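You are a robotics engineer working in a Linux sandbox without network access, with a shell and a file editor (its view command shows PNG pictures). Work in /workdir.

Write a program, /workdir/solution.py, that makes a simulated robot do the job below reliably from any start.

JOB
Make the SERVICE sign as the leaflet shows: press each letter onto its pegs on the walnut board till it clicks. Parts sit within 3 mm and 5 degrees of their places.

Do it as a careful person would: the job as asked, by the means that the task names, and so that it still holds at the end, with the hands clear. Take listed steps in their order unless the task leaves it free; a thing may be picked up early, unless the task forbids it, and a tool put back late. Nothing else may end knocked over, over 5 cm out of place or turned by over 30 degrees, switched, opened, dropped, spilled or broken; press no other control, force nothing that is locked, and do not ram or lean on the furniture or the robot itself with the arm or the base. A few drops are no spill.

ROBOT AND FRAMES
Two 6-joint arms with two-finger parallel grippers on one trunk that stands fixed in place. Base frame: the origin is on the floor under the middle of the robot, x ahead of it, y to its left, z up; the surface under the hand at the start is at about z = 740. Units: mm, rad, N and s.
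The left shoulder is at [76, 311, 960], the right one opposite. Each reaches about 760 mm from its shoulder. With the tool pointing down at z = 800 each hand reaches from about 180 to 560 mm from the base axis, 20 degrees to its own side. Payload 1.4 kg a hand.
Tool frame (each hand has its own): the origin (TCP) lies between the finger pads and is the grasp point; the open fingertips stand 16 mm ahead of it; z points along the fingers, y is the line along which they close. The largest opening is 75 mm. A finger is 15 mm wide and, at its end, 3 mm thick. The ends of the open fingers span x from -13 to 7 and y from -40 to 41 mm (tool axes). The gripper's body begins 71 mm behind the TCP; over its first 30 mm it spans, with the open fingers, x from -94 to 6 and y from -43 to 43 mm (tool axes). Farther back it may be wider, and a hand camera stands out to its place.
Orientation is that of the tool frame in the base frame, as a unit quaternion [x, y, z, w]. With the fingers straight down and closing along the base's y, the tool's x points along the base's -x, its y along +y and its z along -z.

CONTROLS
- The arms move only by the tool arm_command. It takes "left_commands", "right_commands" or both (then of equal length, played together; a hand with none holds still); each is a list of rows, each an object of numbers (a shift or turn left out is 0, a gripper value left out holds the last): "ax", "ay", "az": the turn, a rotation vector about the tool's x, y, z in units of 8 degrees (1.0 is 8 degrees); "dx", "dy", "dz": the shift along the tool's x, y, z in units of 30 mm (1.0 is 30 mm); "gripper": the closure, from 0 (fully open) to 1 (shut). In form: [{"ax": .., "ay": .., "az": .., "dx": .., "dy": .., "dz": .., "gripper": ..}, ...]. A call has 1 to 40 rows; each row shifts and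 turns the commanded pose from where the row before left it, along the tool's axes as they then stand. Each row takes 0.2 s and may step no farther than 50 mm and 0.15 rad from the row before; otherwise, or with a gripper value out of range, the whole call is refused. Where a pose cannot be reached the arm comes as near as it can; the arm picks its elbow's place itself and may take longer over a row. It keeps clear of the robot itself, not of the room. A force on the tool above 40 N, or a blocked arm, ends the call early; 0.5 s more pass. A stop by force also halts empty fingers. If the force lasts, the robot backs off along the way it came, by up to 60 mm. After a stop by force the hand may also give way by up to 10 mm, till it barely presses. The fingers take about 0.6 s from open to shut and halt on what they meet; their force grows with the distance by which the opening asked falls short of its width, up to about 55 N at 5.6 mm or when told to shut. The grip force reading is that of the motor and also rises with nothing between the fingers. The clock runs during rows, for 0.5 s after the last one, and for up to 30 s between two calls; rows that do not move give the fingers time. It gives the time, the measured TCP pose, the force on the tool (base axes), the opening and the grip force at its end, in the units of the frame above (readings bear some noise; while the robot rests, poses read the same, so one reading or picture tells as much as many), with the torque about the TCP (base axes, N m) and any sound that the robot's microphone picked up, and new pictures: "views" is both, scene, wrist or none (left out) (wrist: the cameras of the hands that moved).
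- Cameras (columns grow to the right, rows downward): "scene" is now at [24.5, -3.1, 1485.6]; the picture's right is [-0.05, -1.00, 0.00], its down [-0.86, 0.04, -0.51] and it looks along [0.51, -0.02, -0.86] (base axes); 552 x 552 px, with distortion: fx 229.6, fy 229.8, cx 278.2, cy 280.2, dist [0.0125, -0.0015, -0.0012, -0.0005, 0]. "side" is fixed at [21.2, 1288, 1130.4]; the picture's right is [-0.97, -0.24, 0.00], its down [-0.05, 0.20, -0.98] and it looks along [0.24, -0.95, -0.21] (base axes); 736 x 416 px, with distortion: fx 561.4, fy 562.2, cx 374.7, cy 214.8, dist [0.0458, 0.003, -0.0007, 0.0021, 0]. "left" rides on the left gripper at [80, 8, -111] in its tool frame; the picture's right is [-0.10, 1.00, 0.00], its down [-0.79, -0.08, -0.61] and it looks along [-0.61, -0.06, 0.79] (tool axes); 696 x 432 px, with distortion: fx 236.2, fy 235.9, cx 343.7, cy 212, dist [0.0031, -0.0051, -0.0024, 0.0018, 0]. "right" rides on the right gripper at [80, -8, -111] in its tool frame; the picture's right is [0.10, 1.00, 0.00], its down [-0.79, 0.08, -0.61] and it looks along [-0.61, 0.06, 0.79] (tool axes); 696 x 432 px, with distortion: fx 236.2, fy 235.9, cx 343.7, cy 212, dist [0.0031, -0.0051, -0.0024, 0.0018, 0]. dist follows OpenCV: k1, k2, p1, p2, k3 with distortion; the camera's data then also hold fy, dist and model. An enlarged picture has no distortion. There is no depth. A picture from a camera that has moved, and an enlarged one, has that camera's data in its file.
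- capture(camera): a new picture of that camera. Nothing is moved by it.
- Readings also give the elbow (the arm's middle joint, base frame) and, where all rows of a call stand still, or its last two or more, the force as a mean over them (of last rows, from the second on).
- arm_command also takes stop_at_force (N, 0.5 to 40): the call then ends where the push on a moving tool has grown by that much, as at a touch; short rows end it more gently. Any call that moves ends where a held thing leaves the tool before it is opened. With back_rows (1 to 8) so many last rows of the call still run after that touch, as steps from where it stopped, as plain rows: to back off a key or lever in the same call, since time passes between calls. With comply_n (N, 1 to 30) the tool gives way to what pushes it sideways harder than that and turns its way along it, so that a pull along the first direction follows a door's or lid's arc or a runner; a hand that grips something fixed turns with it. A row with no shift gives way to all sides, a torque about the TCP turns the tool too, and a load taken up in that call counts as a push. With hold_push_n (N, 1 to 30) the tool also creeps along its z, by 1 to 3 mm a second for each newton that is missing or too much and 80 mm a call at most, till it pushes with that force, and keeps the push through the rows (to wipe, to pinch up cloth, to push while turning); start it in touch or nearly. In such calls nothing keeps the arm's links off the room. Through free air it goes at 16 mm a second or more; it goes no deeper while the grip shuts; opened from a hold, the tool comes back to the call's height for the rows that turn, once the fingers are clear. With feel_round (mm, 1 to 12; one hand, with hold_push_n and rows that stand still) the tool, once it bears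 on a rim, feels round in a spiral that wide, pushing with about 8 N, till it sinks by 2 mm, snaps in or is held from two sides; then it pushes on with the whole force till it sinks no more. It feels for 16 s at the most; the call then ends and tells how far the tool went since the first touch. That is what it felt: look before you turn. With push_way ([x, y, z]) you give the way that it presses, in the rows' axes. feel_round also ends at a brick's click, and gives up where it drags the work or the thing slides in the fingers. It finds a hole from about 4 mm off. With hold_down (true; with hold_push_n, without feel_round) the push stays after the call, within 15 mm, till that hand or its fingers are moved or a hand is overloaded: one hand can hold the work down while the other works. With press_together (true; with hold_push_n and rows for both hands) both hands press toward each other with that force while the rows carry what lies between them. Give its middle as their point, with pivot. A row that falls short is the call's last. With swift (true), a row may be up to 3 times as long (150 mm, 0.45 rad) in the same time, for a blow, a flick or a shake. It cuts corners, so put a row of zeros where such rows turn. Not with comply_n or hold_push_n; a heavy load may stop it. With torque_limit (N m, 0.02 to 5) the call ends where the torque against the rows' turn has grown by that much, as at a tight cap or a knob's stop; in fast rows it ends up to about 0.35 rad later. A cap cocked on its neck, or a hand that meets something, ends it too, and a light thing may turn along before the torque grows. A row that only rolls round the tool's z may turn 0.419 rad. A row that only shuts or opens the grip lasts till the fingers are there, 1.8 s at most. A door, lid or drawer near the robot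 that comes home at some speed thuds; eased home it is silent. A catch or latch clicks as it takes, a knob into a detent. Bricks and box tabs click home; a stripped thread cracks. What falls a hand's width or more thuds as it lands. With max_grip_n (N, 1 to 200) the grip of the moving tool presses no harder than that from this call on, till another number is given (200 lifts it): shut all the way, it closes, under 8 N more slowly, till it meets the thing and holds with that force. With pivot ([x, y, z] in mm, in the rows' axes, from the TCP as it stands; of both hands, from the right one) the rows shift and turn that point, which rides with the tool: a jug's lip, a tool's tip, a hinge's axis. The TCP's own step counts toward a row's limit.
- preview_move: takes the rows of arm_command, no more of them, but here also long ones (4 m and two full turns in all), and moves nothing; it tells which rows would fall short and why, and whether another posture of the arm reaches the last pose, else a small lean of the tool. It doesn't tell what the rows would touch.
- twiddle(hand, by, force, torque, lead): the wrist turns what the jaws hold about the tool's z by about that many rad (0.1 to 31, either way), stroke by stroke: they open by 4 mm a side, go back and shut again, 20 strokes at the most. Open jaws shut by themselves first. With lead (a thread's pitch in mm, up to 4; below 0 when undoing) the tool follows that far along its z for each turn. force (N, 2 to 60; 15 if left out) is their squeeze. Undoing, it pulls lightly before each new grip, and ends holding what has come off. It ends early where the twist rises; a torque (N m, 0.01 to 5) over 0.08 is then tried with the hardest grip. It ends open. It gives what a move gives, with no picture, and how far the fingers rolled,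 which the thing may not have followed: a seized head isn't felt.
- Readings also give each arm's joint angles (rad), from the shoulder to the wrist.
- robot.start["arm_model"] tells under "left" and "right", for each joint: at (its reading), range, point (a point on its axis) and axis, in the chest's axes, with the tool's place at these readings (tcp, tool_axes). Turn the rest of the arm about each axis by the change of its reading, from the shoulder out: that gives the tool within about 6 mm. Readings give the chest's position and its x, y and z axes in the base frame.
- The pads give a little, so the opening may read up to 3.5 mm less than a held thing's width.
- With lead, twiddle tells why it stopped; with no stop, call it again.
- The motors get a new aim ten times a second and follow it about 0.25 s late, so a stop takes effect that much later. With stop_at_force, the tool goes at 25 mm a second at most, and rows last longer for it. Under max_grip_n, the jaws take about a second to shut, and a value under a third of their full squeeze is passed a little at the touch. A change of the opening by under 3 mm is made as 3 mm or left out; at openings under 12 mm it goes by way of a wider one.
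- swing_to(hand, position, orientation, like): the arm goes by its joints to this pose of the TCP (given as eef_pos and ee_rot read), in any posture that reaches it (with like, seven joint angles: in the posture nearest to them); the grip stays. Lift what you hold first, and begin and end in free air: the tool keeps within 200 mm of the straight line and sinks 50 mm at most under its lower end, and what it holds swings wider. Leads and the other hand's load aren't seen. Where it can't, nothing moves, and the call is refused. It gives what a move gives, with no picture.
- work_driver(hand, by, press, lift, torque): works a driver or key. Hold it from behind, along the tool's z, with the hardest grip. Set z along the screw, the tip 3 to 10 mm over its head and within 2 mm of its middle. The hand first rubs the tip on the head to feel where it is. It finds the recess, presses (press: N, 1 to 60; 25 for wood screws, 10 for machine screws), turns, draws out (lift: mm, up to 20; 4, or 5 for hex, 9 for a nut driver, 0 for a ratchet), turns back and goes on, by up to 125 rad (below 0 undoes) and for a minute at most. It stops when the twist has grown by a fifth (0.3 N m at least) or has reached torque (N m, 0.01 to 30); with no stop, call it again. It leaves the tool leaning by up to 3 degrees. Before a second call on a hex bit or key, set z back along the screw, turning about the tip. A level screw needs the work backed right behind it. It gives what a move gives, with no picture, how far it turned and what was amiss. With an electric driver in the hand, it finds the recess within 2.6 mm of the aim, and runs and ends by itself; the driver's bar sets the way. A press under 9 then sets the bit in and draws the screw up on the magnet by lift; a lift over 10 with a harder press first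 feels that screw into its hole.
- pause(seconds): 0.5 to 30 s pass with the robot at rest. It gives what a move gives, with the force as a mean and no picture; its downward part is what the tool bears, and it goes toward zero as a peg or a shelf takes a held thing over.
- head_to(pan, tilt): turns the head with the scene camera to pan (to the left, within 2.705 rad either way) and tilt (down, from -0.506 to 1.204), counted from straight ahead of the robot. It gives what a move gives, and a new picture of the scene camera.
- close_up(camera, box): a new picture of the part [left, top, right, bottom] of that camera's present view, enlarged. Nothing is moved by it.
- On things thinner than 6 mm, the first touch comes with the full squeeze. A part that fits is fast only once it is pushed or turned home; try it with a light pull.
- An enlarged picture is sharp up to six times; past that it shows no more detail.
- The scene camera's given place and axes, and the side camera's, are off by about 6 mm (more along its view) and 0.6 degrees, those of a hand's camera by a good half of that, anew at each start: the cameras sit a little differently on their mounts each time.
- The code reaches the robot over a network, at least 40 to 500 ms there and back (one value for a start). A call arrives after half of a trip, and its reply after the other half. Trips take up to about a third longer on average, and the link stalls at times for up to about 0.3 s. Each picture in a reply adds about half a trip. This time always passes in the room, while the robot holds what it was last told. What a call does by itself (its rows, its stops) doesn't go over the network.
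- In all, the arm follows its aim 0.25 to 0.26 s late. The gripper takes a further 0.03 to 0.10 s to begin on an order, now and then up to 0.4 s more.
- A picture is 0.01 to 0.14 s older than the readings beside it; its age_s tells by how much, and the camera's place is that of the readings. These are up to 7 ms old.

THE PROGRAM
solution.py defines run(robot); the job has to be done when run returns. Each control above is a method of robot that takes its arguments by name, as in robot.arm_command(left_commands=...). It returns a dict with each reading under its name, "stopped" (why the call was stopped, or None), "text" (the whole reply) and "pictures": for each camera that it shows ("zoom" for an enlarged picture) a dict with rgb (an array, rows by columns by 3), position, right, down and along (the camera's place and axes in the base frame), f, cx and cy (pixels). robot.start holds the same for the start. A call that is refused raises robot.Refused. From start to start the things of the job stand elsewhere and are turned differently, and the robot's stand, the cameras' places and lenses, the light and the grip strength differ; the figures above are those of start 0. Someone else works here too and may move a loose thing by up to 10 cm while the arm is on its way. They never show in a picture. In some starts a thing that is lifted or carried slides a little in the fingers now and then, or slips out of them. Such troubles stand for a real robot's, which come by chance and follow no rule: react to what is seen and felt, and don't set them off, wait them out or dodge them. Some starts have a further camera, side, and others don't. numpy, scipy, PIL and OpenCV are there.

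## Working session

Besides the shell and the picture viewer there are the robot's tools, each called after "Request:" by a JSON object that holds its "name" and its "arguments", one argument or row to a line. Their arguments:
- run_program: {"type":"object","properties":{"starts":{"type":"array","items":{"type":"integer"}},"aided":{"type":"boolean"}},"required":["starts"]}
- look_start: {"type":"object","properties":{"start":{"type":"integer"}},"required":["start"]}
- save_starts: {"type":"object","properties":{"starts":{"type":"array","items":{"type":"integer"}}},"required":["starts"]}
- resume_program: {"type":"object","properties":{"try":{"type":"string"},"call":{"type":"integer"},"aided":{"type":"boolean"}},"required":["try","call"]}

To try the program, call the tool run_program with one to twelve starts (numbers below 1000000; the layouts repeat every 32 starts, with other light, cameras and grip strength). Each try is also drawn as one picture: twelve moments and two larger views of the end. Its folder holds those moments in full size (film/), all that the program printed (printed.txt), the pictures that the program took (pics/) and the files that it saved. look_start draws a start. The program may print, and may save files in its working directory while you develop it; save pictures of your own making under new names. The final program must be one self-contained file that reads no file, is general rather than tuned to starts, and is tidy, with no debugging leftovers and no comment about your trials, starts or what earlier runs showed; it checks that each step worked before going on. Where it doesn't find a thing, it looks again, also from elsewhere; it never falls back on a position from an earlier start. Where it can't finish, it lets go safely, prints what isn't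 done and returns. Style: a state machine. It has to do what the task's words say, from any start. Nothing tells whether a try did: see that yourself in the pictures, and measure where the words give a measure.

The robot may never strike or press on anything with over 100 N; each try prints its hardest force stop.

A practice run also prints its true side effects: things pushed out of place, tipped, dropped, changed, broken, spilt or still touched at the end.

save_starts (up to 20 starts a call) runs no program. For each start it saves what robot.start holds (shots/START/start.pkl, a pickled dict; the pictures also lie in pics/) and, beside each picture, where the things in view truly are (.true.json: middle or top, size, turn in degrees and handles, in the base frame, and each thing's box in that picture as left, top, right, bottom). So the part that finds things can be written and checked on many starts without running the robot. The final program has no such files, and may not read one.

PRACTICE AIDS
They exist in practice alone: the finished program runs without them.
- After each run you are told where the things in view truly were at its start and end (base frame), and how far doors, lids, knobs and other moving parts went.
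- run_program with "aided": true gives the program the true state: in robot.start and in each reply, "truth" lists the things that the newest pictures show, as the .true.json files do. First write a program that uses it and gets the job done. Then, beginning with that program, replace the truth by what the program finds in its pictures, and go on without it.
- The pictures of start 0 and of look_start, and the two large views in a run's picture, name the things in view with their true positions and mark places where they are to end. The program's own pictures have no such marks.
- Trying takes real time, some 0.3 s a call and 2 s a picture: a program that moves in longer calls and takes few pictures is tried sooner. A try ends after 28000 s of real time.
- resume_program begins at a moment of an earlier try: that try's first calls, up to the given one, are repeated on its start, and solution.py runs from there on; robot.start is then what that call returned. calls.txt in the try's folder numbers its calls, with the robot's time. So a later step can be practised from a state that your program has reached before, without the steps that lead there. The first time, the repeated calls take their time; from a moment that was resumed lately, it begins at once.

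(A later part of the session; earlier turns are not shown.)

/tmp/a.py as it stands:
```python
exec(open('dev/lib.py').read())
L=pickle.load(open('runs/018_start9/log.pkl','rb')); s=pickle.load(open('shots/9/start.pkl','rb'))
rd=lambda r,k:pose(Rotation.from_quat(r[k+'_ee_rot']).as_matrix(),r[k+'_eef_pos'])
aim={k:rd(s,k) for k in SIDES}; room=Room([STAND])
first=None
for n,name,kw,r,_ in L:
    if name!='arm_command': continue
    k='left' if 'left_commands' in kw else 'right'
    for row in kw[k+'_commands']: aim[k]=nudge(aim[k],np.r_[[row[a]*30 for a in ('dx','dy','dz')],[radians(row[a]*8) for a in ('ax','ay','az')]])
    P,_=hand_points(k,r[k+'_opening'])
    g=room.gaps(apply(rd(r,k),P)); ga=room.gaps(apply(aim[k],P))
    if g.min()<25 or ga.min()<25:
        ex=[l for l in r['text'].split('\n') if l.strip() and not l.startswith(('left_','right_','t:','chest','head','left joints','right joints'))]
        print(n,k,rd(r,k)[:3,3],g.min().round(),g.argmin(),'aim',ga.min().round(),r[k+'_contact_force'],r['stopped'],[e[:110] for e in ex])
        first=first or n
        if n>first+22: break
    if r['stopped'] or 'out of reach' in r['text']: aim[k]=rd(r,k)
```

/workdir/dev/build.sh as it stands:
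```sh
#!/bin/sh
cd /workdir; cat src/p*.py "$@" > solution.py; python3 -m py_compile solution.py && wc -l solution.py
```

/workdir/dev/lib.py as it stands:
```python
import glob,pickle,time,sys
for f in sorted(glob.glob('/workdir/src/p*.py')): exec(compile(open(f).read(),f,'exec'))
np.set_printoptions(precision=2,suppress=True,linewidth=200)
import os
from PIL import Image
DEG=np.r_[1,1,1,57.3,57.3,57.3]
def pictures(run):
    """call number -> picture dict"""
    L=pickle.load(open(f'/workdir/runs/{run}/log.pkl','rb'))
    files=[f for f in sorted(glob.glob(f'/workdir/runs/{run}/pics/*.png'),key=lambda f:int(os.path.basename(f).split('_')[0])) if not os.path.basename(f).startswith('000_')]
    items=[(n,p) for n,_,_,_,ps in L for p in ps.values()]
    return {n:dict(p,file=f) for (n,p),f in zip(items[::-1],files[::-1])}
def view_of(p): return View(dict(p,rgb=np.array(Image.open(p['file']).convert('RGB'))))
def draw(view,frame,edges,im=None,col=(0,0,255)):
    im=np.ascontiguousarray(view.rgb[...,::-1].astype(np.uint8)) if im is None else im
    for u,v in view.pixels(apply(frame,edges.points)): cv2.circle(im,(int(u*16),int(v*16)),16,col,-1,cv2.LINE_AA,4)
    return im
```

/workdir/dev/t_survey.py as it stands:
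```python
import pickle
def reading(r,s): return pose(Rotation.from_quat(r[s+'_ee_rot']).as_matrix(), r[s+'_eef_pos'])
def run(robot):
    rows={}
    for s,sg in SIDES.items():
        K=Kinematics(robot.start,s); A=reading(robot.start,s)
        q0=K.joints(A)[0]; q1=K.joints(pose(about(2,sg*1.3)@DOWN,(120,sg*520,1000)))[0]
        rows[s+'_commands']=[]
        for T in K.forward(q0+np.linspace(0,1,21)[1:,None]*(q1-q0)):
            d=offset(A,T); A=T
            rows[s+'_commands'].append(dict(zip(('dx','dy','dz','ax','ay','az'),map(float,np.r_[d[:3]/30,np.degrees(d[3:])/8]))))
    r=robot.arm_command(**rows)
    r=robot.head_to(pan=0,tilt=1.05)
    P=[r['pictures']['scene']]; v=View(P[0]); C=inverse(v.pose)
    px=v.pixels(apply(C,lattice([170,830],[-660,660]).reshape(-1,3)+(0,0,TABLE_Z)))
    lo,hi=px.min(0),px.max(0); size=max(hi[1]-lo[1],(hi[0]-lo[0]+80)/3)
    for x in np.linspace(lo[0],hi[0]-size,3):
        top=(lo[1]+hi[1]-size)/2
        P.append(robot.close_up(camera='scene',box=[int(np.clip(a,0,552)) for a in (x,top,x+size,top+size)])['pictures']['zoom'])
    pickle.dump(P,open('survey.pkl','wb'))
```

```bash
cd /workdir; sed -i 's/if g.min()<25 or ga.min()<25:/if n>281 and (g.min()<35 or ga.min()<35):/' /tmp/a.py; python3 /tmp/a.py; sed -n 264,300p runs/018_start9/printed.txt | cut -c1-250
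```

```text
301 left [268.5  90.4 767.5] 3.0 44 aim -8.0 [-0.6, 0.4, -0.1] None []
302 left [268.8  90.2 765.5] -4.0 52 aim -12.0 [-0.4, 0.8, 0.0] None []
303 left [268.2  89.2 766.1] -7.0 52 aim -13.0 [-0.7, 2.0, -0.1] None []
304 left [267.3  89.5 764.3] -9.0 52 aim -14.0 [0.3, 0.9, 0.3] None []
305 left [267.4  90.  761.9] -8.0 52 aim -13.0 [0.2, -0.6, -0.4] None []
306 left [269.3  88.4 759.2] -8.0 52 aim -13.0 [0.5, 0.5, 0.2] None []
307 left [268.8  89.7 757.5] -8.0 52 aim -13.0 [0.0, -0.7, -0.1] None []
308 left [268.5  90.4 757.9] -8.0 52 aim -13.0 [-0.4, 0.5, -0.2] None []
309 left [268.1  91.  766.7] -9.0 52 aim -6.0 [0.4, -0.6, 0.1] None ["left hand out of reach, approached as far as the arm can: row 3 (row 3: the arm would meet the robot's body; s"]
310 left [268.1  91.1 766.6] -8.0 52 aim 0.0 [0.0, -1.1, -0.1] None ["left hand out of reach, approached as far as the arm can: row 1 (row 1: the arm would meet the robot's body; s"]
311 left [268.1  91.1 766.6] -8.0 52 aim 0.0 [1.2, 0.0, -0.8] None ["left hand out of reach, approached as far as the arm can: row 2 (row 2: the arm would meet the robot's body; s"]
312 left [268.1  91.1 766.6] -8.0 52 aim 0.0 [0.6, -0.4, -0.2] None ["left hand out of reach, approached as far as the arm can: row 2 (row 2: the arm would meet the robot's body; s"]
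313 left [268.1  91.1 766.6] -8.0 52 aim 0.0 [-0.1, -0.1, -0.2] None ["left hand out of reach, approached as far as the arm can: row 2 (row 2: the arm would meet the robot's body; s"]
314 left [268.1  91.1 766.7] -8.0 52 aim 0.0 [-0.4, -0.5, -0.6] None ["left hand out of reach, approached as far as the arm can: row 2 (row 2: the arm would meet the robot's body; s"]
315 left [268.1  91.1 766.7] -8.0 52 aim 0.0 [-0.2, 0.0, 0.0] None ["left hand out of reach, approached as far as the arm can: row 2 (row 2: the arm would meet the robot's body; s"]
316 left [268.1  91.1 766.7] -8.0 52 aim 0.0 [0.0, 0.2, -0.1] None ["left hand out of reach, approached as far as the arm can: row 2 (row 2: the arm would meet the robot's body; s"]
317 left [268.   91.1 766.7] -8.0 52 aim 0.0 [-0.5, 0.2, -0.1] None ["left hand out of reach, approached as far as the arm can: row 2 (row 2: the arm would meet the robot's body; s"]
318 left [268.   91.1 766.7] -8.0 52 aim 0.0 [0.2, -1.3, -0.3] None ["left hand out of reach, approached as far as the arm can: row 2 (row 2: the arm would meet the robot's body; s"]
319 left [268.   91.1 766.7] -8.0 52 aim 0.0 [-0.5, 0.2, -1.3] None ["left hand out of reach, approached as far as the arm can: row 2 (row 2: the arm would meet the robot's body; s"]
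320 left [268.   91.2 766.7] -8.0 52 aim 0.0 [0.8, 0.2, -0.3] None ["left hand out of reach, approached as far as the arm can: row 2 (row 2: the arm would meet the robot's body; s"]
321 left [268.   91.2 766.7] -8.0 52 aim 0.0 [0.7, -0.4, 0.0] None ["left hand out of reach, approached as far as the arm can: row 2 (row 2: the arm would meet the robot's body; s"]
322 left [268.   91.2 766.8] -8.0 52 aim 0.0 [0.7, -0.4, -0.9] None ["left hand out of reach, approached as far as the arm can: row 2 (row 2: the arm would meet the robot's body; s"]
323 left [268.   91.2 766.8] -8.0 52 aim 0.0 [0.2, 0.0, -0.4] None ["left hand out of reach, approached as far as the arm can: row 2 (row 2: the arm would meet the robot's body; s"]
324 left [268.   91.2 766.8] -8.0 52 aim 0.0 [-0.8, 0.1, -0.8] None ["left hand out of reach, approached as far as the arm can: row 2 (row 2: the arm would meet the robot's body; s"]
[281 405s] PLAN lying I [286.52 101.33] 2.61 left 90 True 20 None
[281 405s] travel left [288.57 105.07 815.09] 44 34.0
[284 416s] letter I 0.65 0.79 [-3.31  0.95  0.64 -0.36  0.05  0.16]
[284 416s] letter lying I 0.93 0.98 [-5.78 -0.15 -5.28 -0.18  3.26  0.02]
[284 416s] holes [93.03 93.37 92.92 93.49 92.47 91.95]
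[284 416s] travel left [289.2  105.78 788.68] 8 9.1
[287 420s] letter I 0.83 0.39 [ -7.23   2.28   1.35   0.02 -15.8   -0.08]
[287 420s] letter lying I 0.91 0.97 [-3.13  1.19 -0.21  0.17  0.47 -0.4 ]
[291 424s]    sink [ 2.16 -1.29 15.52] [ 0.8  0.7 -0.5]
[292 425s]    sink [ 0.55  0.05 13.92] [-1.   0.1  0.6]
[293 426s]    sink [ 0.25 -1.05 13.62] [0.7 0.  2.8]
[294 427s]    sink [-0.88  0.6   9.68] [0.3 0.4 0.9]
[295 428s]    sink [-1.09 -0.07  6.41] [ 0.3 -0.2  0.6]
[296 429s]    sink [0.06 0.67 2.54] [ 1.7 -0.8 -0.5]
[297 430s]    sink [0.05 0.09 1.05] [ 0.  -0.6 -0.2]
[298 431s]    sink [ 0.14 -0.31  0.26] [0.  1.5 1.7]
[299 432s] shut 71.3 58.0 [-0.65  0.25  0.14  0.18  0.04  0.28]
[304 440s]    sink [-0.85 -0.29  6.55] [0.3 0.9 0.3]
[305 441s]    sink [-0.74  0.24  4.14] [ 0.2 -0.6 -0.4]
[306 442s]    sink [ 1.1  -1.33  1.51] [0.5 0.5 0.2]
[307 443s]    sink [ 0.6   0.01 -0.15] [ 0.  -0.7 -0.1]
[307 443s] turned 71.3 [-0.27  0.51  1.16 -0.43  0.05 -0.15]
[309 445s]    >> None ["left hand out of reach, approached as far as the arm can: row 3 (row 3: the arm would meet the robot's body; short by 5.0 mm and 0.0 rad)"]
turn_over: the left arm stopped: it fell short
[310 446s]    >> None ["left hand out of reach, approached as far as the arm can: row 1 (row 1: the arm would meet the robot's body; short by 3.0 mm and 0.0 rad)"]
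recover: the left arm stopped: it fell short
[311 447s]    >> None ["left hand out of reach, approached as far as the arm can: row 2 (row 2: the arm would meet the robot's body; short by 6.0 mm and 0.0 rad)"]
recover: the left arm stopped: it fell short
[312 448s]    >> None ["left hand out of reach, approached as far as the arm can: row 2 (row 2: the arm would meet the robot's body; short by 5.0 mm and 0.0 rad)"]
recover: the left arm stopped: it fell short
[313 449s]    >> None ["left hand out of reach, approached as far as the arm can: row 2 (row 2: the arm would meet the robot's body; short by 6.0 mm and 0.0 rad)"]
recover: the left arm stopped: it fell short
[314 450s]    >> None ["left hand out of reach, approached as far as the arm can: row 2 (row 2: the arm would meet the robot's body; short by 6.0 mm and 0.0 rad)"]
recover: the left arm stopped: it fell short
[315 451s]    >> None ["left hand out of reach, approached as far as the arm can: row 2 (row 2: the arm would meet the robot's body; short by 6.0 mm and 0.0 rad)"]
recover: the left arm stopped: it fell short
[316 452s]    >> None ["left hand out of reach, approached as far as the arm can: row 2 (row 2: the arm would meet the robot's body; short by 5.0 mm and 0.0 rad)"]
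```

```bash
cd /workdir; python3 -c "
import json
d=json.load(open('shots/4/pics/000_scene.true.json'))
for t in (d if isinstance(d,list) else d.get('things',d)): print(t)
"; ls shots/4 shots/4/pics; ls runs/018_start4 runs/018_start4/pics | head -50; cat runs/018_start4/printed.txt | grep -v '^$' | cut -c1-300
```

```text
{'name': 'letter s', 'centre': [671.0, -66.0, 749.0], 'size': [48.0, 72.0, 19.0], 'yaw': -16.0, 'tilt': 0, 'foot_top_z': [740.0, 759.0], 'box': [252, 234, 269, 246]}
{'name': 'letter e', 'centre': [318.0, -85.0, 749.0], 'size': [44.0, 72.0, 19.0], 'yaw': 175.0, 'tilt': 0, 'foot_top_z': [740.0, 759.0], 'box': [271, 308, 293, 323]}
{'name': 'letter r', 'centre': [652.0, -174.0, 749.0], 'size': [49.0, 72.0, 19.0], 'yaw': -29.0, 'tilt': 0, 'foot_top_z': [740.0, 759.0]}
{'name': 'letter v', 'centre': [287.0, -505.0, 749.0], 'size': [54.0, 72.0, 19.0], 'yaw': -55.0, 'tilt': 0, 'foot_top_z': [740.0, 759.0], 'box': [384, 289, 407, 310]}
{'name': 'letter i', 'centre': [619.0, 379.0, 747.0], 'size': [14.0, 72.0, 19.0], 'yaw': -125.0, 'tilt': 90, 'foot_top_z': [740.0, 754.0], 'box': [143, 260, 158, 277]}
{'name': 'letter c', 'centre': [495.0, 301.0, 749.0], 'size': [48.0, 72.0, 19.0], 'yaw': -111.0, 'tilt': 0, 'foot_top_z': [740.0, 759.0], 'box': [160, 282, 176, 301]}
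{'name': 'letter e', 'centre': [357.0, -337.0, 749.0], 'size': [44.0, 72.0, 19.0], 'yaw': 144.0, 'tilt': 0, 'foot_top_z': [740.0, 759.0], 'box': [335, 283, 359, 302]}
{'name': 'letter l', 'centre': [615.0, 80.0, 749.0], 'size': [42.0, 72.0, 19.0], 'yaw': -95.0, 'tilt': 0, 'foot_top_z': [740.0, 759.0], 'box': [221, 248, 232, 264]}
{'name': 'letter f', 'centre': [462.0, -442.0, 749.0], 'size': [44.0, 72.0, 19.0], 'yaw': -96.0, 'tilt': 0, 'foot_top_z': [740.0, 759.0], 'box': [354, 255, 368, 274]}
shots/4:
pics
start.pkl

shots/4/pics:
000_left.json
000_left.png
000_left.true.json
000_right.json
000_right.png
000_right.true.json
000_scene.json
000_scene.png
000_scene.true.json
000_side.json
000_side.png
000_side.true.json
runs/018_start4:
calls.txt
ck_0_survey.pkl
ck_22_choose.pkl
ck_22_finish.pkl
ck_6_calibrate.pkl
film
film.png
log.pkl
pics
printed.txt
solution.py

runs/018_start4/pics:
000_left.json
000_left.png
000_right.json
000_right.png
000_scene.json
000_scene.png
000_side.json
000_side.png
004_scene.json
004_scene.png
005_zoom.json
005_zoom.png
006_zoom.json
006_zoom.png
007_zoom.json
007_zoom.png
010_zoom.json
010_zoom.png
011_left.json
011_left.png
013_left.json
013_left.png
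016_left.json
016_left.png
020_zoom.json
020_zoom.png
021_right.json
021_right.png
024_right.json
024_right.png
027_right.json
027_right.png
[0 0s] travel left [119.9 520.1 999.9] 25 90.5
[1 6s] travel right [ 119.9 -519.9  999.9] 21 27.5
[6 12s] survey [ 488.64 -123.48  760.7 ] [('C', [501.0, 295.0]), ('V', [293.0, -507.0]), ('S', [677.0, -70.0]), ('lying I', [625.0, 374.0]), ('R', [659.0, -178.0]), ('L', [621.0, 76.0]), ('E', [363.0, -340.0]), ('F', [469.0, -446.0]), ('E', [325.0, -89.0])]
[6 12s] travel left [393.64 230.   870.7 ] 21 92.7
[8 18s] fingers True [  81.15    6.95 -112.05]
[9 18s] board 0.73 [ -4.5   -7.   -10.13   0.46   1.96  -0.3 ]
[9 18s] travel left [383.64  90.   870.7 ] 12 84.3
[11 22s] board 0.91 [ 5.92  0.85  5.67  0.73 -1.11 -0.02]
[11 22s] travel left [473.64 170.   870.7 ] 24 79.4
[13 28s] board 0.53 [-1.66  3.42 -3.23  1.27  0.61  0.39]
[13 28s] errors [ 0.73 -0.06  0.59  0.47  2.24  0.73] [10.65 -0.57  0.31] [ 0.   -0.13  0.08]
[13 28s] travel left [119.9 520.1 999.9] 33 80.5
[14 36s] travel right [ 393.64 -230.    870.7 ] 21 86.0
[16 40s] fingers True [  79.59   -8.48 -116.92]
[17 40s] board 0.79 [-12.42 -17.26  -0.79  -1.72   1.45   3.96]
[17 40s] travel right [383.64 -90.   870.7 ] 11 85.1
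[19 44s] board 0.85 [-2.97  1.48  1.25 -0.21  0.43 -0.07]
[19 44s] travel right [ 473.64 -170.    870.7 ] 24 83.5
[21 50s] board 0.82 [ 2.21  2.7   0.62  0.18  0.06 -0.23]
[21 50s] errors [ 0.22 -0.19  0.11 -0.75  1.64  4.03] [ 1.47 -3.59 -0.81] [-0.22 -0.23  0.02]
[21 50s] travel right [ 119.9 -519.9  999.9] 33 74.2
[22 57s] NO PLAN 1
```

View /workdir/runs/018_start4/pics/006_zoom.png

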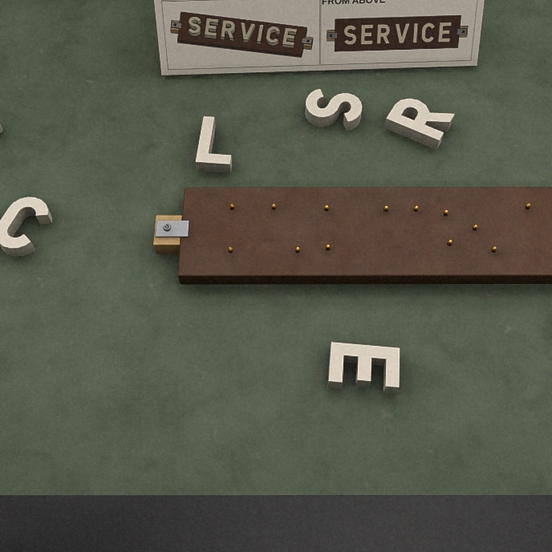

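View /workdir/shots/4/pics/000_side.png

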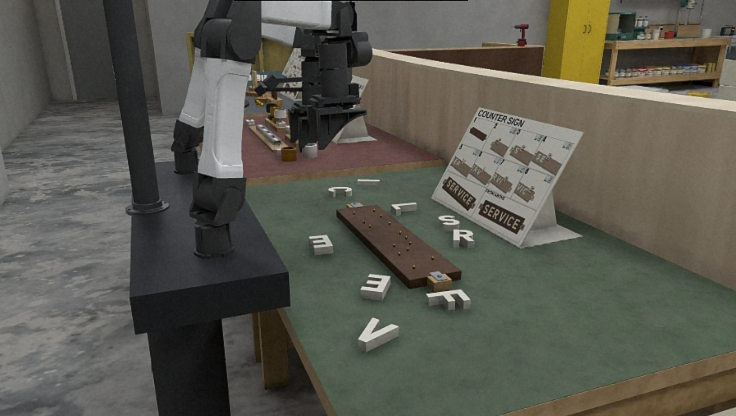

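```bash
cd /workdir; dev/build.sh dev/t_survey.py
```

```text
1505 solution.py
```

Request:
{"name": "run_program", "arguments": {
  "starts": [44,45,46,47,48,49,50,51,52,53]
}}

```text
start 44: the program ran to its end; ended at 6 s after 5 calls; force stops 0; side effects: none; picture: runs/020_start44/film.png
truly, at the start (base frame, mm): letter s middle [530.0, 183.0, 749.0], turned 107.0 degrees; letter e middle [328.0, 191.0, 749.0], turned 20.0 degrees; letter r middle [559.0, -101.0, 749.0], turned -96.0 degrees; letter v middle [555.0, -595.0, 749.0], turned -90.0 degrees; letter i middle [341.0, 30.0, 747.0], turned 0.0 degrees; letter c middle [230.0, 207.0, 749.0], turned 100.0 degrees; letter e middle [557.0, -191.0, 749.0], turned 98.0 degrees; letter f middle [412.0, -442.0, 749.0], turned -96.0 degrees; letter l middle [565.0, 80.0, 749.0], turned -95.0 degrees
truly, at the end (base frame, mm): letter s middle [530.0, 183.0, 749.0], turned 107.0 degrees; letter e middle [328.0, 191.0, 749.0], turned 20.0 degrees; letter r middle [559.0, -101.0, 749.0], turned -96.0 degrees; letter v middle [555.0, -595.0, 749.0], turned -90.0 degrees; letter i middle [341.0, 30.0, 747.0], turned 0.0 degrees; letter c middle [230.0, 207.0, 749.0], turned 100.0 degrees; letter e middle [557.0, -191.0, 749.0], turned 98.0 degrees; letter f middle [412.0, -442.0, 749.0], turned -96.0 degrees

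start 45: the program ran to its end; ended at 7 s after 5 calls; force stops 0; side effects: none; picture: runs/020_start45/film.png
truly, at the start (base frame, mm): letter s middle [258.0, 10.0, 749.0], turned 79.0 degrees; letter e middle [545.0, 186.0, 749.0], turned -150.0 degrees; letter r middle [574.0, -288.0, 749.0], turned -69.0 degrees; letter v middle [595.0, -413.0, 749.0], turned -7.0 degrees; letter i middle [490.0, 293.0, 747.0], turned -60.0 degrees; letter c middle [352.0, 225.0, 749.0], turned -9.0 degrees; letter e middle [636.0, -587.0, 749.0], turned 136.0 degrees; letter f middle [412.0, -442.0, 749.0], turned -96.0 degrees
truly, at the end (base frame, mm): letter s middle [258.0, 10.0, 749.0], turned 79.0 degrees; letter e middle [545.0, 186.0, 749.0], turned -150.0 degrees; letter r middle [574.0, -288.0, 749.0], turned -69.0 degrees; letter v middle [595.0, -413.0, 749.0], turned -7.0 degrees; letter i middle [490.0, 293.0, 747.0], turned -60.0 degrees; letter c middle [352.0, 225.0, 749.0], turned -9.0 degrees; letter e middle [636.0, -587.0, 749.0], turned 136.0 degrees; letter f middle [412.0, -442.0, 749.0], turned -96.0 degrees

start 46: the program ran to its end; ended at 6 s after 5 calls; force stops 0; side effects: none; picture: runs/020_start46/film.png
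truly, at the start (base frame, mm): letter s middle [387.0, 418.0, 749.0], turned 163.0 degrees; letter e middle [392.0, 294.0, 749.0], turned -59.0 degrees; letter r middle [288.0, -451.0, 749.0], turned -69.0 degrees; letter v middle [499.0, -570.0, 749.0], turned 175.0 degrees; letter i middle [477.0, 402.0, 747.0], turned -96.0 degrees; letter c middle [367.0, -3.0, 749.0], turned -175.0 degrees; letter e middle [337.0, -260.0, 749.0], turned 114.0 degrees; letter f middle [462.0, -392.0, 749.0], turned -96.0 degrees; letter l middle [615.0, 130.0, 749.0], turned -95.0 degrees
truly, at the end (base frame, mm): letter s middle [387.0, 418.0, 749.0], turned 163.0 degrees; letter e middle [392.0, 294.0, 749.0], turned -59.0 degrees; letter r middle [288.0, -451.0, 749.0], turned -69.0 degrees; letter v middle [499.0, -570.0, 749.0], turned 175.0 degrees; letter i middle [477.0, 402.0, 747.0], turned -96.0 degrees; letter c middle [367.0, -3.0, 749.0], turned -175.0 degrees; letter e middle [337.0, -260.0, 749.0], turned 114.0 degrees; letter f middle [462.0, -392.0, 749.0], turned -96.0 degrees

start 47: the program ran to its end; ended at 6 s after 5 calls; force stops 0; side effects: none; picture: runs/020_start47/film.png
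truly, at the start (base frame, mm): letter s middle [615.0, 171.0, 749.0], turned 91.0 degrees; letter e middle [365.0, 207.0, 749.0], turned -19.0 degrees; letter r middle [260.0, -290.0, 749.0], turned 3.0 degrees; letter v middle [385.0, -572.0, 749.0], turned -62.0 degrees; letter i middle [600.0, -79.0, 747.0], turned 115.0 degrees; letter c middle [449.0, 316.0, 749.0], turned 52.0 degrees; letter e middle [585.0, -188.0, 749.0], turned 37.0 degrees; letter f middle [412.0, -442.0, 749.0], turned -96.0 degrees
truly, at the end (base frame, mm): letter s middle [615.0, 171.0, 749.0], turned 91.0 degrees; letter e middle [365.0, 207.0, 749.0], turned -19.0 degrees; letter r middle [260.0, -290.0, 749.0], turned 3.0 degrees; letter v middle [385.0, -572.0, 749.0], turned -62.0 degrees; letter i middle [600.0, -79.0, 747.0], turned 115.0 degrees; letter c middle [449.0, 316.0, 749.0], turned 52.0 degrees; letter e middle [585.0, -188.0, 749.0], turned 37.0 degrees; letter f middle [412.0, -442.0, 749.0], turned -96.0 degrees

start 48: the program ran to its end; ended at 6 s after 5 calls; force stops 0; side effects: none; picture: runs/020_start48/film.png
truly, at the start (base frame, mm): letter s middle [529.0, 339.0, 749.0], turned -62.0 degrees; letter e middle [299.0, 346.0, 749.0], turned 66.0 degrees; letter r middle [639.0, -370.0, 749.0], turned -155.0 degrees; letter v middle [406.0, -437.0, 749.0], turned -44.0 degrees; letter i middle [650.0, 413.0, 747.0], turned 31.0 degrees; letter c middle [274.0, 135.0, 749.0], turned 64.0 degrees; letter e middle [566.0, -150.0, 749.0], turned 112.0 degrees; letter f middle [412.0, -292.0, 749.0], turned -96.0 degrees; letter l middle [565.0, 230.0, 749.0], turned -95.0 degrees
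truly, at the end (base frame, mm): letter s middle [529.0, 339.0, 749.0], turned -62.0 degrees; letter e middle [299.0, 346.0, 749.0], turned 66.0 degrees; letter r middle [639.0, -370.0, 749.0], turned -155.0 degrees; letter v middle [406.0, -437.0, 749.0], turned -44.0 degrees; letter i middle [650.0, 413.0, 747.0], turned 31.0 degrees; letter c middle [274.0, 135.0, 749.0], turned 64.0 degrees; letter e middle [566.0, -150.0, 749.0], turned 112.0 degrees

start 49: the program ran to its end; ended at 9 s after 5 calls; force stops 0; side effects: none; picture: runs/020_start49/film.png
truly, at the start (base frame, mm): letter s middle [482.0, 250.0, 749.0], turned 143.0 degrees; letter e middle [551.0, -2.0, 749.0], turned 170.0 degrees; letter r middle [553.0, -240.0, 749.0], turned 118.0 degrees; letter v middle [453.0, -590.0, 749.0], turned 172.0 degrees; letter i middle [380.0, 338.0, 747.0], turned 128.0 degrees; letter c middle [243.0, 155.0, 749.0], turned -45.0 degrees; letter e middle [597.0, -147.0, 749.0], turned 175.0 degrees; letter f middle [412.0, -392.0, 749.0], turned -96.0 degrees
truly, at the end (base frame, mm): letter s middle [482.0, 250.0, 749.0], turned 143.0 degrees; letter e middle [551.0, -2.0, 749.0], turned 170.0 degrees; letter r middle [553.0, -240.0, 749.0], turned 118.0 degrees; letter v middle [453.0, -590.0, 749.0], turned 172.0 degrees; letter i middle [380.0, 338.0, 747.0], turned 128.0 degrees; letter c middle [243.0, 155.0, 749.0], turned -45.0 degrees; letter e middle [597.0, -147.0, 749.0], turned 175.0 degrees; letter f middle [412.0, -392.0, 749.0], turned -96.0 degrees

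start 50: the program ran to its end; ended at 7 s after 5 calls; force stops 0; side effects: none; picture: runs/020_start50/film.png
truly, at the start (base frame, mm): letter s middle [556.0, 353.0, 749.0], turned 168.0 degrees; letter e middle [468.0, 320.0, 749.0], turned 169.0 degrees; letter r middle [252.0, -253.0, 749.0], turned -70.0 degrees; letter v middle [547.0, -343.0, 749.0], turned -30.0 degrees; letter i middle [250.0, 118.0, 747.0], turned -96.0 degrees; letter c middle [349.0, 390.0, 749.0], turned 66.0 degrees; letter e middle [317.0, -434.0, 749.0], turned -155.0 degrees; letter f middle [412.0, -342.0, 749.0], turned -96.0 degrees; letter l middle [565.0, 180.0, 749.0], turned -95.0 degrees
truly, at the end (base frame, mm): letter s middle [556.0, 353.0, 749.0], turned 168.0 degrees; letter e middle [468.0, 320.0, 749.0], turned 169.0 degrees; letter r middle [252.0, -253.0, 749.0], turned -70.0 degrees; letter v middle [547.0, -343.0, 749.0], turned -30.0 degrees; letter i middle [250.0, 118.0, 747.0], turned -96.0 degrees; letter c middle [349.0, 390.0, 749.0], turned 66.0 degrees; letter e middle [317.0, -434.0, 749.0], turned -155.0 degrees; letter f middle [412.0, -342.0, 749.0], turned -96.0 degrees

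start 51: the program ran to its end; ended at 6 s after 5 calls; force stops 0; side effects: none; picture: runs/020_start51/film.png
truly, at the start (base frame, mm): letter s middle [564.0, 418.0, 749.0], turned -58.0 degrees; letter e middle [407.0, 490.0, 749.0], turned 121.0 degrees; letter r middle [571.0, -177.0, 749.0], turned -88.0 degrees; letter v middle [288.0, -308.0, 749.0], turned -87.0 degrees; letter i middle [591.0, 326.0, 747.0], turned 179.0 degrees; letter c middle [398.0, 388.0, 749.0], turned 3.0 degrees; letter e middle [577.0, -319.0, 749.0], turned 169.0 degrees; letter f middle [412.0, -292.0, 749.0], turned -96.0 degrees; letter l middle [565.0, 230.0, 749.0], turned -95.0 degrees
truly, at the end (base frame, mm): letter s middle [564.0, 418.0, 749.0], turned -58.0 degrees; letter e middle [407.0, 490.0, 749.0], turned 121.0 degrees; letter r middle [571.0, -177.0, 749.0], turned -88.0 degrees; letter v middle [288.0, -308.0, 749.0], turned -87.0 degrees; letter i middle [591.0, 326.0, 747.0], turned 179.0 degrees; letter c middle [398.0, 388.0, 749.0], turned 3.0 degrees; letter e middle [577.0, -319.0, 749.0], turned 169.0 degrees; letter f middle [412.0, -292.0, 749.0], turned -96.0 degrees

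start 52: the program ran to its end; ended at 7 s after 5 calls; force stops 0; side effects: none; picture: runs/020_start52/film.png
truly, at the start (base frame, mm): letter s middle [512.0, 339.0, 749.0], turned -106.0 degrees; letter e middle [573.0, -66.0, 749.0], turned -6.0 degrees; letter r middle [551.0, -203.0, 749.0], turned 33.0 degrees; letter v middle [411.0, -548.0, 749.0], turned -136.0 degrees; letter i middle [550.0, 181.0, 747.0], turned -121.0 degrees; letter c middle [314.0, 378.0, 749.0], turned -101.0 degrees; letter e middle [508.0, -447.0, 749.0], turned 90.0 degrees; letter f middle [412.0, -442.0, 749.0], turned -96.0 degrees; letter l middle [565.0, 80.0, 749.0], turned -95.0 degrees
truly, at the end (base frame, mm): letter s middle [512.0, 339.0, 749.0], turned -106.0 degrees; letter e middle [573.0, -66.0, 749.0], turned -6.0 degrees; letter r middle [551.0, -203.0, 749.0], turned 33.0 degrees; letter v middle [411.0, -548.0, 749.0], turned -136.0 degrees; letter i middle [550.0, 181.0, 747.0], turned -121.0 degrees; letter c middle [314.0, 378.0, 749.0], turned -101.0 degrees; letter e middle [508.0, -447.0, 749.0], turned 90.0 degrees; letter f middle [412.0, -442.0, 749.0], turned -96.0 degrees

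start 53: the program ran to its end; ended at 7 s after 5 calls; force stops 0; side effects: none; picture: runs/020_start53/film.png
truly, at the start (base frame, mm): letter s middle [489.0, 542.0, 749.0], turned -31.0 degrees; letter e middle [700.0, 412.0, 749.0], turned 25.0 degrees; letter r middle [393.0, -407.0, 749.0], turned -74.0 degrees; letter v middle [561.0, -408.0, 749.0], turned -107.0 degrees; letter i middle [346.0, 424.0, 747.0], turned 13.0 degrees; letter c middle [533.0, 446.0, 749.0], turned -79.0 degrees; letter e middle [558.0, -291.0, 749.0], turned -133.0 degrees; letter l middle [615.0, 230.0, 749.0], turned -95.0 degrees; letter f middle [462.0, -292.0, 749.0], turned -96.0 degrees
truly, at the end (base frame, mm): letter s middle [489.0, 542.0, 749.0], turned -31.0 degrees; letter e middle [700.0, 412.0, 749.0], turned 25.0 degrees; letter r middle [393.0, -407.0, 749.0], turned -74.0 degrees; letter v middle [561.0, -408.0, 749.0], turned -107.0 degrees; letter i middle [346.0, 424.0, 747.0], turned 13.0 degrees; letter c middle [533.0, 446.0, 749.0], turned -79.0 degrees; letter e middle [558.0, -291.0, 749.0], turned -133.0 degrees
```

Request:
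{"name": "run_program", "arguments": {
  "starts": [54,55,56,57,58,59,60,61,62,63]
}}

```text
start 54: the program ran to its end; ended at 8 s after 5 calls; force stops 0; side effects: none; picture: runs/021_start54/film.png
truly, at the start (base frame, mm): letter s middle [505.0, 281.0, 749.0], turned -49.0 degrees; letter e middle [275.0, 133.0, 749.0], turned 20.0 degrees; letter r middle [578.0, -158.0, 749.0], turned 32.0 degrees; letter v middle [355.0, -543.0, 749.0], turned -37.0 degrees; letter i middle [332.0, 252.0, 747.0], turned 176.0 degrees; letter c middle [365.0, 438.0, 749.0], turned -1.0 degrees; letter e middle [547.0, -356.0, 749.0], turned 173.0 degrees; letter f middle [412.0, -392.0, 749.0], turned -96.0 degrees
truly, at the end (base frame, mm): letter s middle [505.0, 281.0, 749.0], turned -49.0 degrees; letter e middle [275.0, 133.0, 749.0], turned 20.0 degrees; letter r middle [578.0, -158.0, 749.0], turned 32.0 degrees; letter v middle [355.0, -543.0, 749.0], turned -37.0 degrees; letter i middle [332.0, 252.0, 747.0], turned 176.0 degrees; letter c middle [365.0, 438.0, 749.0], turned -1.0 degrees; letter e middle [547.0, -356.0, 749.0], turned 173.0 degrees; letter f middle [412.0, -392.0, 749.0], turned -96.0 degrees

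start 55: the program ran to its end; ended at 6 s after 5 calls; force stops 0; side effects: none; picture: runs/021_start55/film.png
truly, at the start (base frame, mm): letter s middle [278.0, 357.0, 749.0], turned -1.0 degrees; letter e middle [503.0, 313.0, 749.0], turned 170.0 degrees; letter r middle [661.0, -62.0, 749.0], turned 114.0 degrees; letter v middle [309.0, -231.0, 749.0], turned 71.0 degrees; letter i middle [451.0, 478.0, 747.0], turned 132.0 degrees; letter c middle [635.0, 262.0, 749.0], turned 80.0 degrees; letter e middle [548.0, -379.0, 749.0], turned 3.0 degrees; letter l middle [615.0, 180.0, 749.0], turned -95.0 degrees; letter f middle [462.0, -342.0, 749.0], turned -96.0 degrees
truly, at the end (base frame, mm): letter s middle [278.0, 357.0, 749.0], turned -1.0 degrees; letter e middle [503.0, 313.0, 749.0], turned 170.0 degrees; letter r middle [661.0, -62.0, 749.0], turned 114.0 degrees; letter v middle [309.0, -231.0, 749.0], turned 71.0 degrees; letter i middle [451.0, 478.0, 747.0], turned 132.0 degrees; letter c middle [635.0, 262.0, 749.0], turned 80.0 degrees; letter e middle [548.0, -379.0, 749.0], turned 3.0 degrees; letter f middle [462.0, -342.0, 749.0], turned -96.0 degrees

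start 56: the program ran to its end; ended at 7 s after 5 calls; force stops 0; side effects: none; picture: runs/021_start56/film.png
truly, at the start (base frame, mm): letter s middle [472.0, 411.0, 749.0], turned -153.0 degrees; letter e middle [320.0, 236.0, 749.0], turned -65.0 degrees; letter r middle [460.0, -430.0, 749.0], turned -56.0 degrees; letter v middle [314.0, 38.0, 749.0], turned -7.0 degrees; letter i middle [310.0, 116.0, 747.0], turned 66.0 degrees; letter c middle [432.0, 563.0, 749.0], turned 90.0 degrees; letter e middle [576.0, -340.0, 749.0], turned 57.0 degrees; letter f middle [462.0, -242.0, 749.0], turned -96.0 degrees; letter l middle [615.0, 280.0, 749.0], turned -95.0 degrees
truly, at the end (base frame, mm): letter s middle [472.0, 411.0, 749.0], turned -153.0 degrees; letter e middle [320.0, 236.0, 749.0], turned -65.0 degrees; letter r middle [460.0, -430.0, 749.0], turned -56.0 degrees; letter v middle [314.0, 38.0, 749.0], turned -7.0 degrees; letter i middle [310.0, 116.0, 747.0], turned 66.0 degrees; letter c middle [432.0, 563.0, 749.0], turned 90.0 degrees; letter e middle [576.0, -340.0, 749.0], turned 57.0 degrees

start 57: the program ran to its end; ended at 7 s after 5 calls; force stops 0; side effects: none; picture: runs/021_start57/film.png
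truly, at the start (base frame, mm): letter s middle [545.0, 457.0, 749.0], turned 76.0 degrees; letter e middle [297.0, 240.0, 749.0], turned 30.0 degrees; letter r middle [294.0, -460.0, 749.0], turned -171.0 degrees; letter v middle [584.0, -529.0, 749.0], turned 78.0 degrees; letter i middle [532.0, 238.0, 747.0], turned 38.0 degrees; letter c middle [276.0, 86.0, 749.0], turned 14.0 degrees; letter e middle [287.0, -343.0, 749.0], turned -24.0 degrees; letter f middle [412.0, -392.0, 749.0], turned -96.0 degrees
truly, at the end (base frame, mm): letter s middle [545.0, 457.0, 749.0], turned 76.0 degrees; letter e middle [297.0, 240.0, 749.0], turned 30.0 degrees; letter r middle [294.0, -460.0, 749.0], turned -171.0 degrees; letter v middle [584.0, -529.0, 749.0], turned 78.0 degrees; letter i middle [532.0, 238.0, 747.0], turned 38.0 degrees; letter c middle [276.0, 86.0, 749.0], turned 14.0 degrees; letter e middle [287.0, -343.0, 749.0], turned -24.0 degrees; letter f middle [412.0, -392.0, 749.0], turned -96.0 degrees

start 58: the program ran to its end; ended at 6 s after 5 calls; force stops 0; side effects: none; picture: runs/021_start58/film.png
truly, at the start (base frame, mm): letter s middle [464.0, 428.0, 749.0], turned 147.0 degrees; letter e middle [210.0, 184.0, 749.0], turned -158.0 degrees; letter r middle [588.0, -76.0, 749.0], turned -103.0 degrees; letter v middle [226.0, 1.0, 749.0], turned -116.0 degrees; letter i middle [500.0, 325.0, 747.0], turned 127.0 degrees; letter c middle [295.0, 435.0, 749.0], turned 35.0 degrees; letter e middle [313.0, -396.0, 749.0], turned 99.0 degrees; letter f middle [412.0, -292.0, 749.0], turned -96.0 degrees
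truly, at the end (base frame, mm): letter s middle [464.0, 428.0, 749.0], turned 147.0 degrees; letter e middle [210.0, 184.0, 749.0], turned -158.0 degrees; letter r middle [588.0, -76.0, 749.0], turned -103.0 degrees; letter v middle [226.0, 1.0, 749.0], turned -116.0 degrees; letter i middle [500.0, 325.0, 747.0], turned 127.0 degrees; letter c middle [295.0, 435.0, 749.0], turned 35.0 degrees; letter e middle [313.0, -396.0, 749.0], turned 99.0 degrees; letter f middle [412.0, -292.0, 749.0], turned -96.0 degrees

start 59: the program ran to its end; ended at 7 s after 5 calls; force stops 0; side effects: none; picture: runs/021_start59/film.png
truly, at the start (base frame, mm): letter s middle [506.0, 264.0, 749.0], turned 1.0 degrees; letter e middle [572.0, 473.0, 749.0], turned -55.0 degrees; letter r middle [337.0, -234.0, 749.0], turned -177.0 degrees; letter v middle [346.0, -528.0, 749.0], turned -143.0 degrees; letter i middle [504.0, 358.0, 747.0], turned -162.0 degrees; letter c middle [383.0, 123.0, 749.0], turned 77.0 degrees; letter e middle [753.0, -476.0, 749.0], turned -53.0 degrees; letter f middle [512.0, -392.0, 749.0], turned -96.0 degrees
truly, at the end (base frame, mm): letter s middle [506.0, 264.0, 749.0], turned 1.0 degrees; letter e middle [572.0, 473.0, 749.0], turned -55.0 degrees; letter r middle [337.0, -234.0, 749.0], turned -177.0 degrees; letter v middle [346.0, -528.0, 749.0], turned -143.0 degrees; letter i middle [504.0, 358.0, 747.0], turned -162.0 degrees; letter c middle [383.0, 123.0, 749.0], turned 77.0 degrees; letter e middle [753.0, -476.0, 749.0], turned -53.0 degrees

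start 60: the program ran to its end; ended at 6 s after 5 calls; force stops 0; side effects: none; picture: runs/021_start60/film.png
truly, at the start (base frame, mm): letter s middle [519.0, 431.0, 749.0], turned 178.0 degrees; letter e middle [628.0, 58.0, 749.0], turned -87.0 degrees; letter r middle [630.0, -132.0, 749.0], turned -162.0 degrees; letter v middle [447.0, -519.0, 749.0], turned 12.0 degrees; letter i middle [619.0, -25.0, 747.0], turned 171.0 degrees; letter c middle [430.0, 320.0, 749.0], turned -93.0 degrees; letter e middle [577.0, -367.0, 749.0], turned 158.0 degrees; letter f middle [462.0, -342.0, 749.0], turned -96.0 degrees; letter l middle [615.0, 180.0, 749.0], turned -95.0 degrees
truly, at the end (base frame, mm): letter s middle [519.0, 431.0, 749.0], turned 178.0 degrees; letter e middle [628.0, 58.0, 749.0], turned -87.0 degrees; letter r middle [630.0, -132.0, 749.0], turned -162.0 degrees; letter v middle [447.0, -519.0, 749.0], turned 12.0 degrees; letter i middle [619.0, -25.0, 747.0], turned 171.0 degrees; letter c middle [430.0, 320.0, 749.0], turned -93.0 degrees; letter e middle [577.0, -367.0, 749.0], turned 158.0 degrees

start 61: the program ran to its end; ended at 6 s after 5 calls; force stops 0; side effects: none; picture: runs/021_start61/film.png
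truly, at the start (base frame, mm): letter s middle [555.0, 310.0, 749.0], turned -137.0 degrees; letter e middle [714.0, 153.0, 749.0], turned 37.0 degrees; letter r middle [371.0, -358.0, 749.0], turned 21.0 degrees; letter v middle [609.0, -410.0, 749.0], turned -163.0 degrees; letter i middle [544.0, 222.0, 747.0], turned -91.0 degrees; letter c middle [385.0, 191.0, 749.0], turned 16.0 degrees; letter e middle [600.0, -547.0, 749.0], turned -146.0 degrees; letter f middle [462.0, -442.0, 749.0], turned -96.0 degrees; letter l middle [615.0, 80.0, 749.0], turned -95.0 degrees
truly, at the end (base frame, mm): letter s middle [555.0, 310.0, 749.0], turned -137.0 degrees; letter e middle [714.0, 153.0, 749.0], turned 37.0 degrees; letter r middle [371.0, -358.0, 749.0], turned 21.0 degrees; letter v middle [609.0, -410.0, 749.0], turned -163.0 degrees; letter i middle [544.0, 222.0, 747.0], turned -91.0 degrees; letter c middle [385.0, 191.0, 749.0], turned 16.0 degrees; letter e middle [600.0, -547.0, 749.0], turned -146.0 degrees; letter f middle [462.0, -442.0, 749.0], turned -96.0 degrees

start 62: the program ran to its end; ended at 6 s after 5 calls; force stops 0; side effects: none; picture: runs/021_start62/film.png
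truly, at the start (base frame, mm): letter s middle [317.0, 78.0, 749.0], turned 167.0 degrees; letter e middle [590.0, 265.0, 749.0], turned -148.0 degrees; letter r middle [645.0, -336.0, 749.0], turned -73.0 degrees; letter v middle [587.0, -456.0, 749.0], turned -167.0 degrees; letter i middle [570.0, 365.0, 747.0], turned -18.0 degrees; letter c middle [439.0, 373.0, 749.0], turned -29.0 degrees; letter e middle [490.0, -425.0, 749.0], turned 91.0 degrees; letter f middle [462.0, -342.0, 749.0], turned -96.0 degrees
truly, at the end (base frame, mm): letter s middle [317.0, 78.0, 749.0], turned 167.0 degrees; letter e middle [590.0, 265.0, 749.0], turned -148.0 degrees; letter r middle [645.0, -336.0, 749.0], turned -73.0 degrees; letter v middle [587.0, -456.0, 749.0], turned -167.0 degrees; letter i middle [570.0, 365.0, 747.0], turned -18.0 degrees; letter c middle [439.0, 373.0, 749.0], turned -29.0 degrees; letter e middle [490.0, -425.0, 749.0], turned 91.0 degrees

start 63: the program ran to its end; ended at 8 s after 5 calls; force stops 0; side effects: none; picture: runs/021_start63/film.png
truly, at the start (base frame, mm): letter s middle [538.0, 247.0, 749.0], turned 174.0 degrees; letter e middle [397.0, 292.0, 749.0], turned 5.0 degrees; letter r middle [287.0, -134.0, 749.0], turned 120.0 degrees; letter v middle [403.0, -537.0, 749.0], turned -11.0 degrees; letter i middle [602.0, -107.0, 747.0], turned -60.0 degrees; letter c middle [641.0, 255.0, 749.0], turned -158.0 degrees; letter e middle [601.0, -316.0, 749.0], turned -107.0 degrees; letter f middle [462.0, -392.0, 749.0], turned -96.0 degrees
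truly, at the end (base frame, mm): letter s middle [538.0, 247.0, 749.0], turned 174.0 degrees; letter e middle [397.0, 292.0, 749.0], turned 5.0 degrees; letter r middle [287.0, -134.0, 749.0], turned 120.0 degrees; letter v middle [403.0, -537.0, 749.0], turned -11.0 degrees; letter i middle [602.0, -107.0, 747.0], turned -60.0 degrees; letter c middle [641.0, 255.0, 749.0], turned -158.0 degrees; letter e middle [601.0, -316.0, 749.0], turned -107.0 degrees; letter f middle [462.0, -392.0, 749.0], turned -96.0 degrees
```

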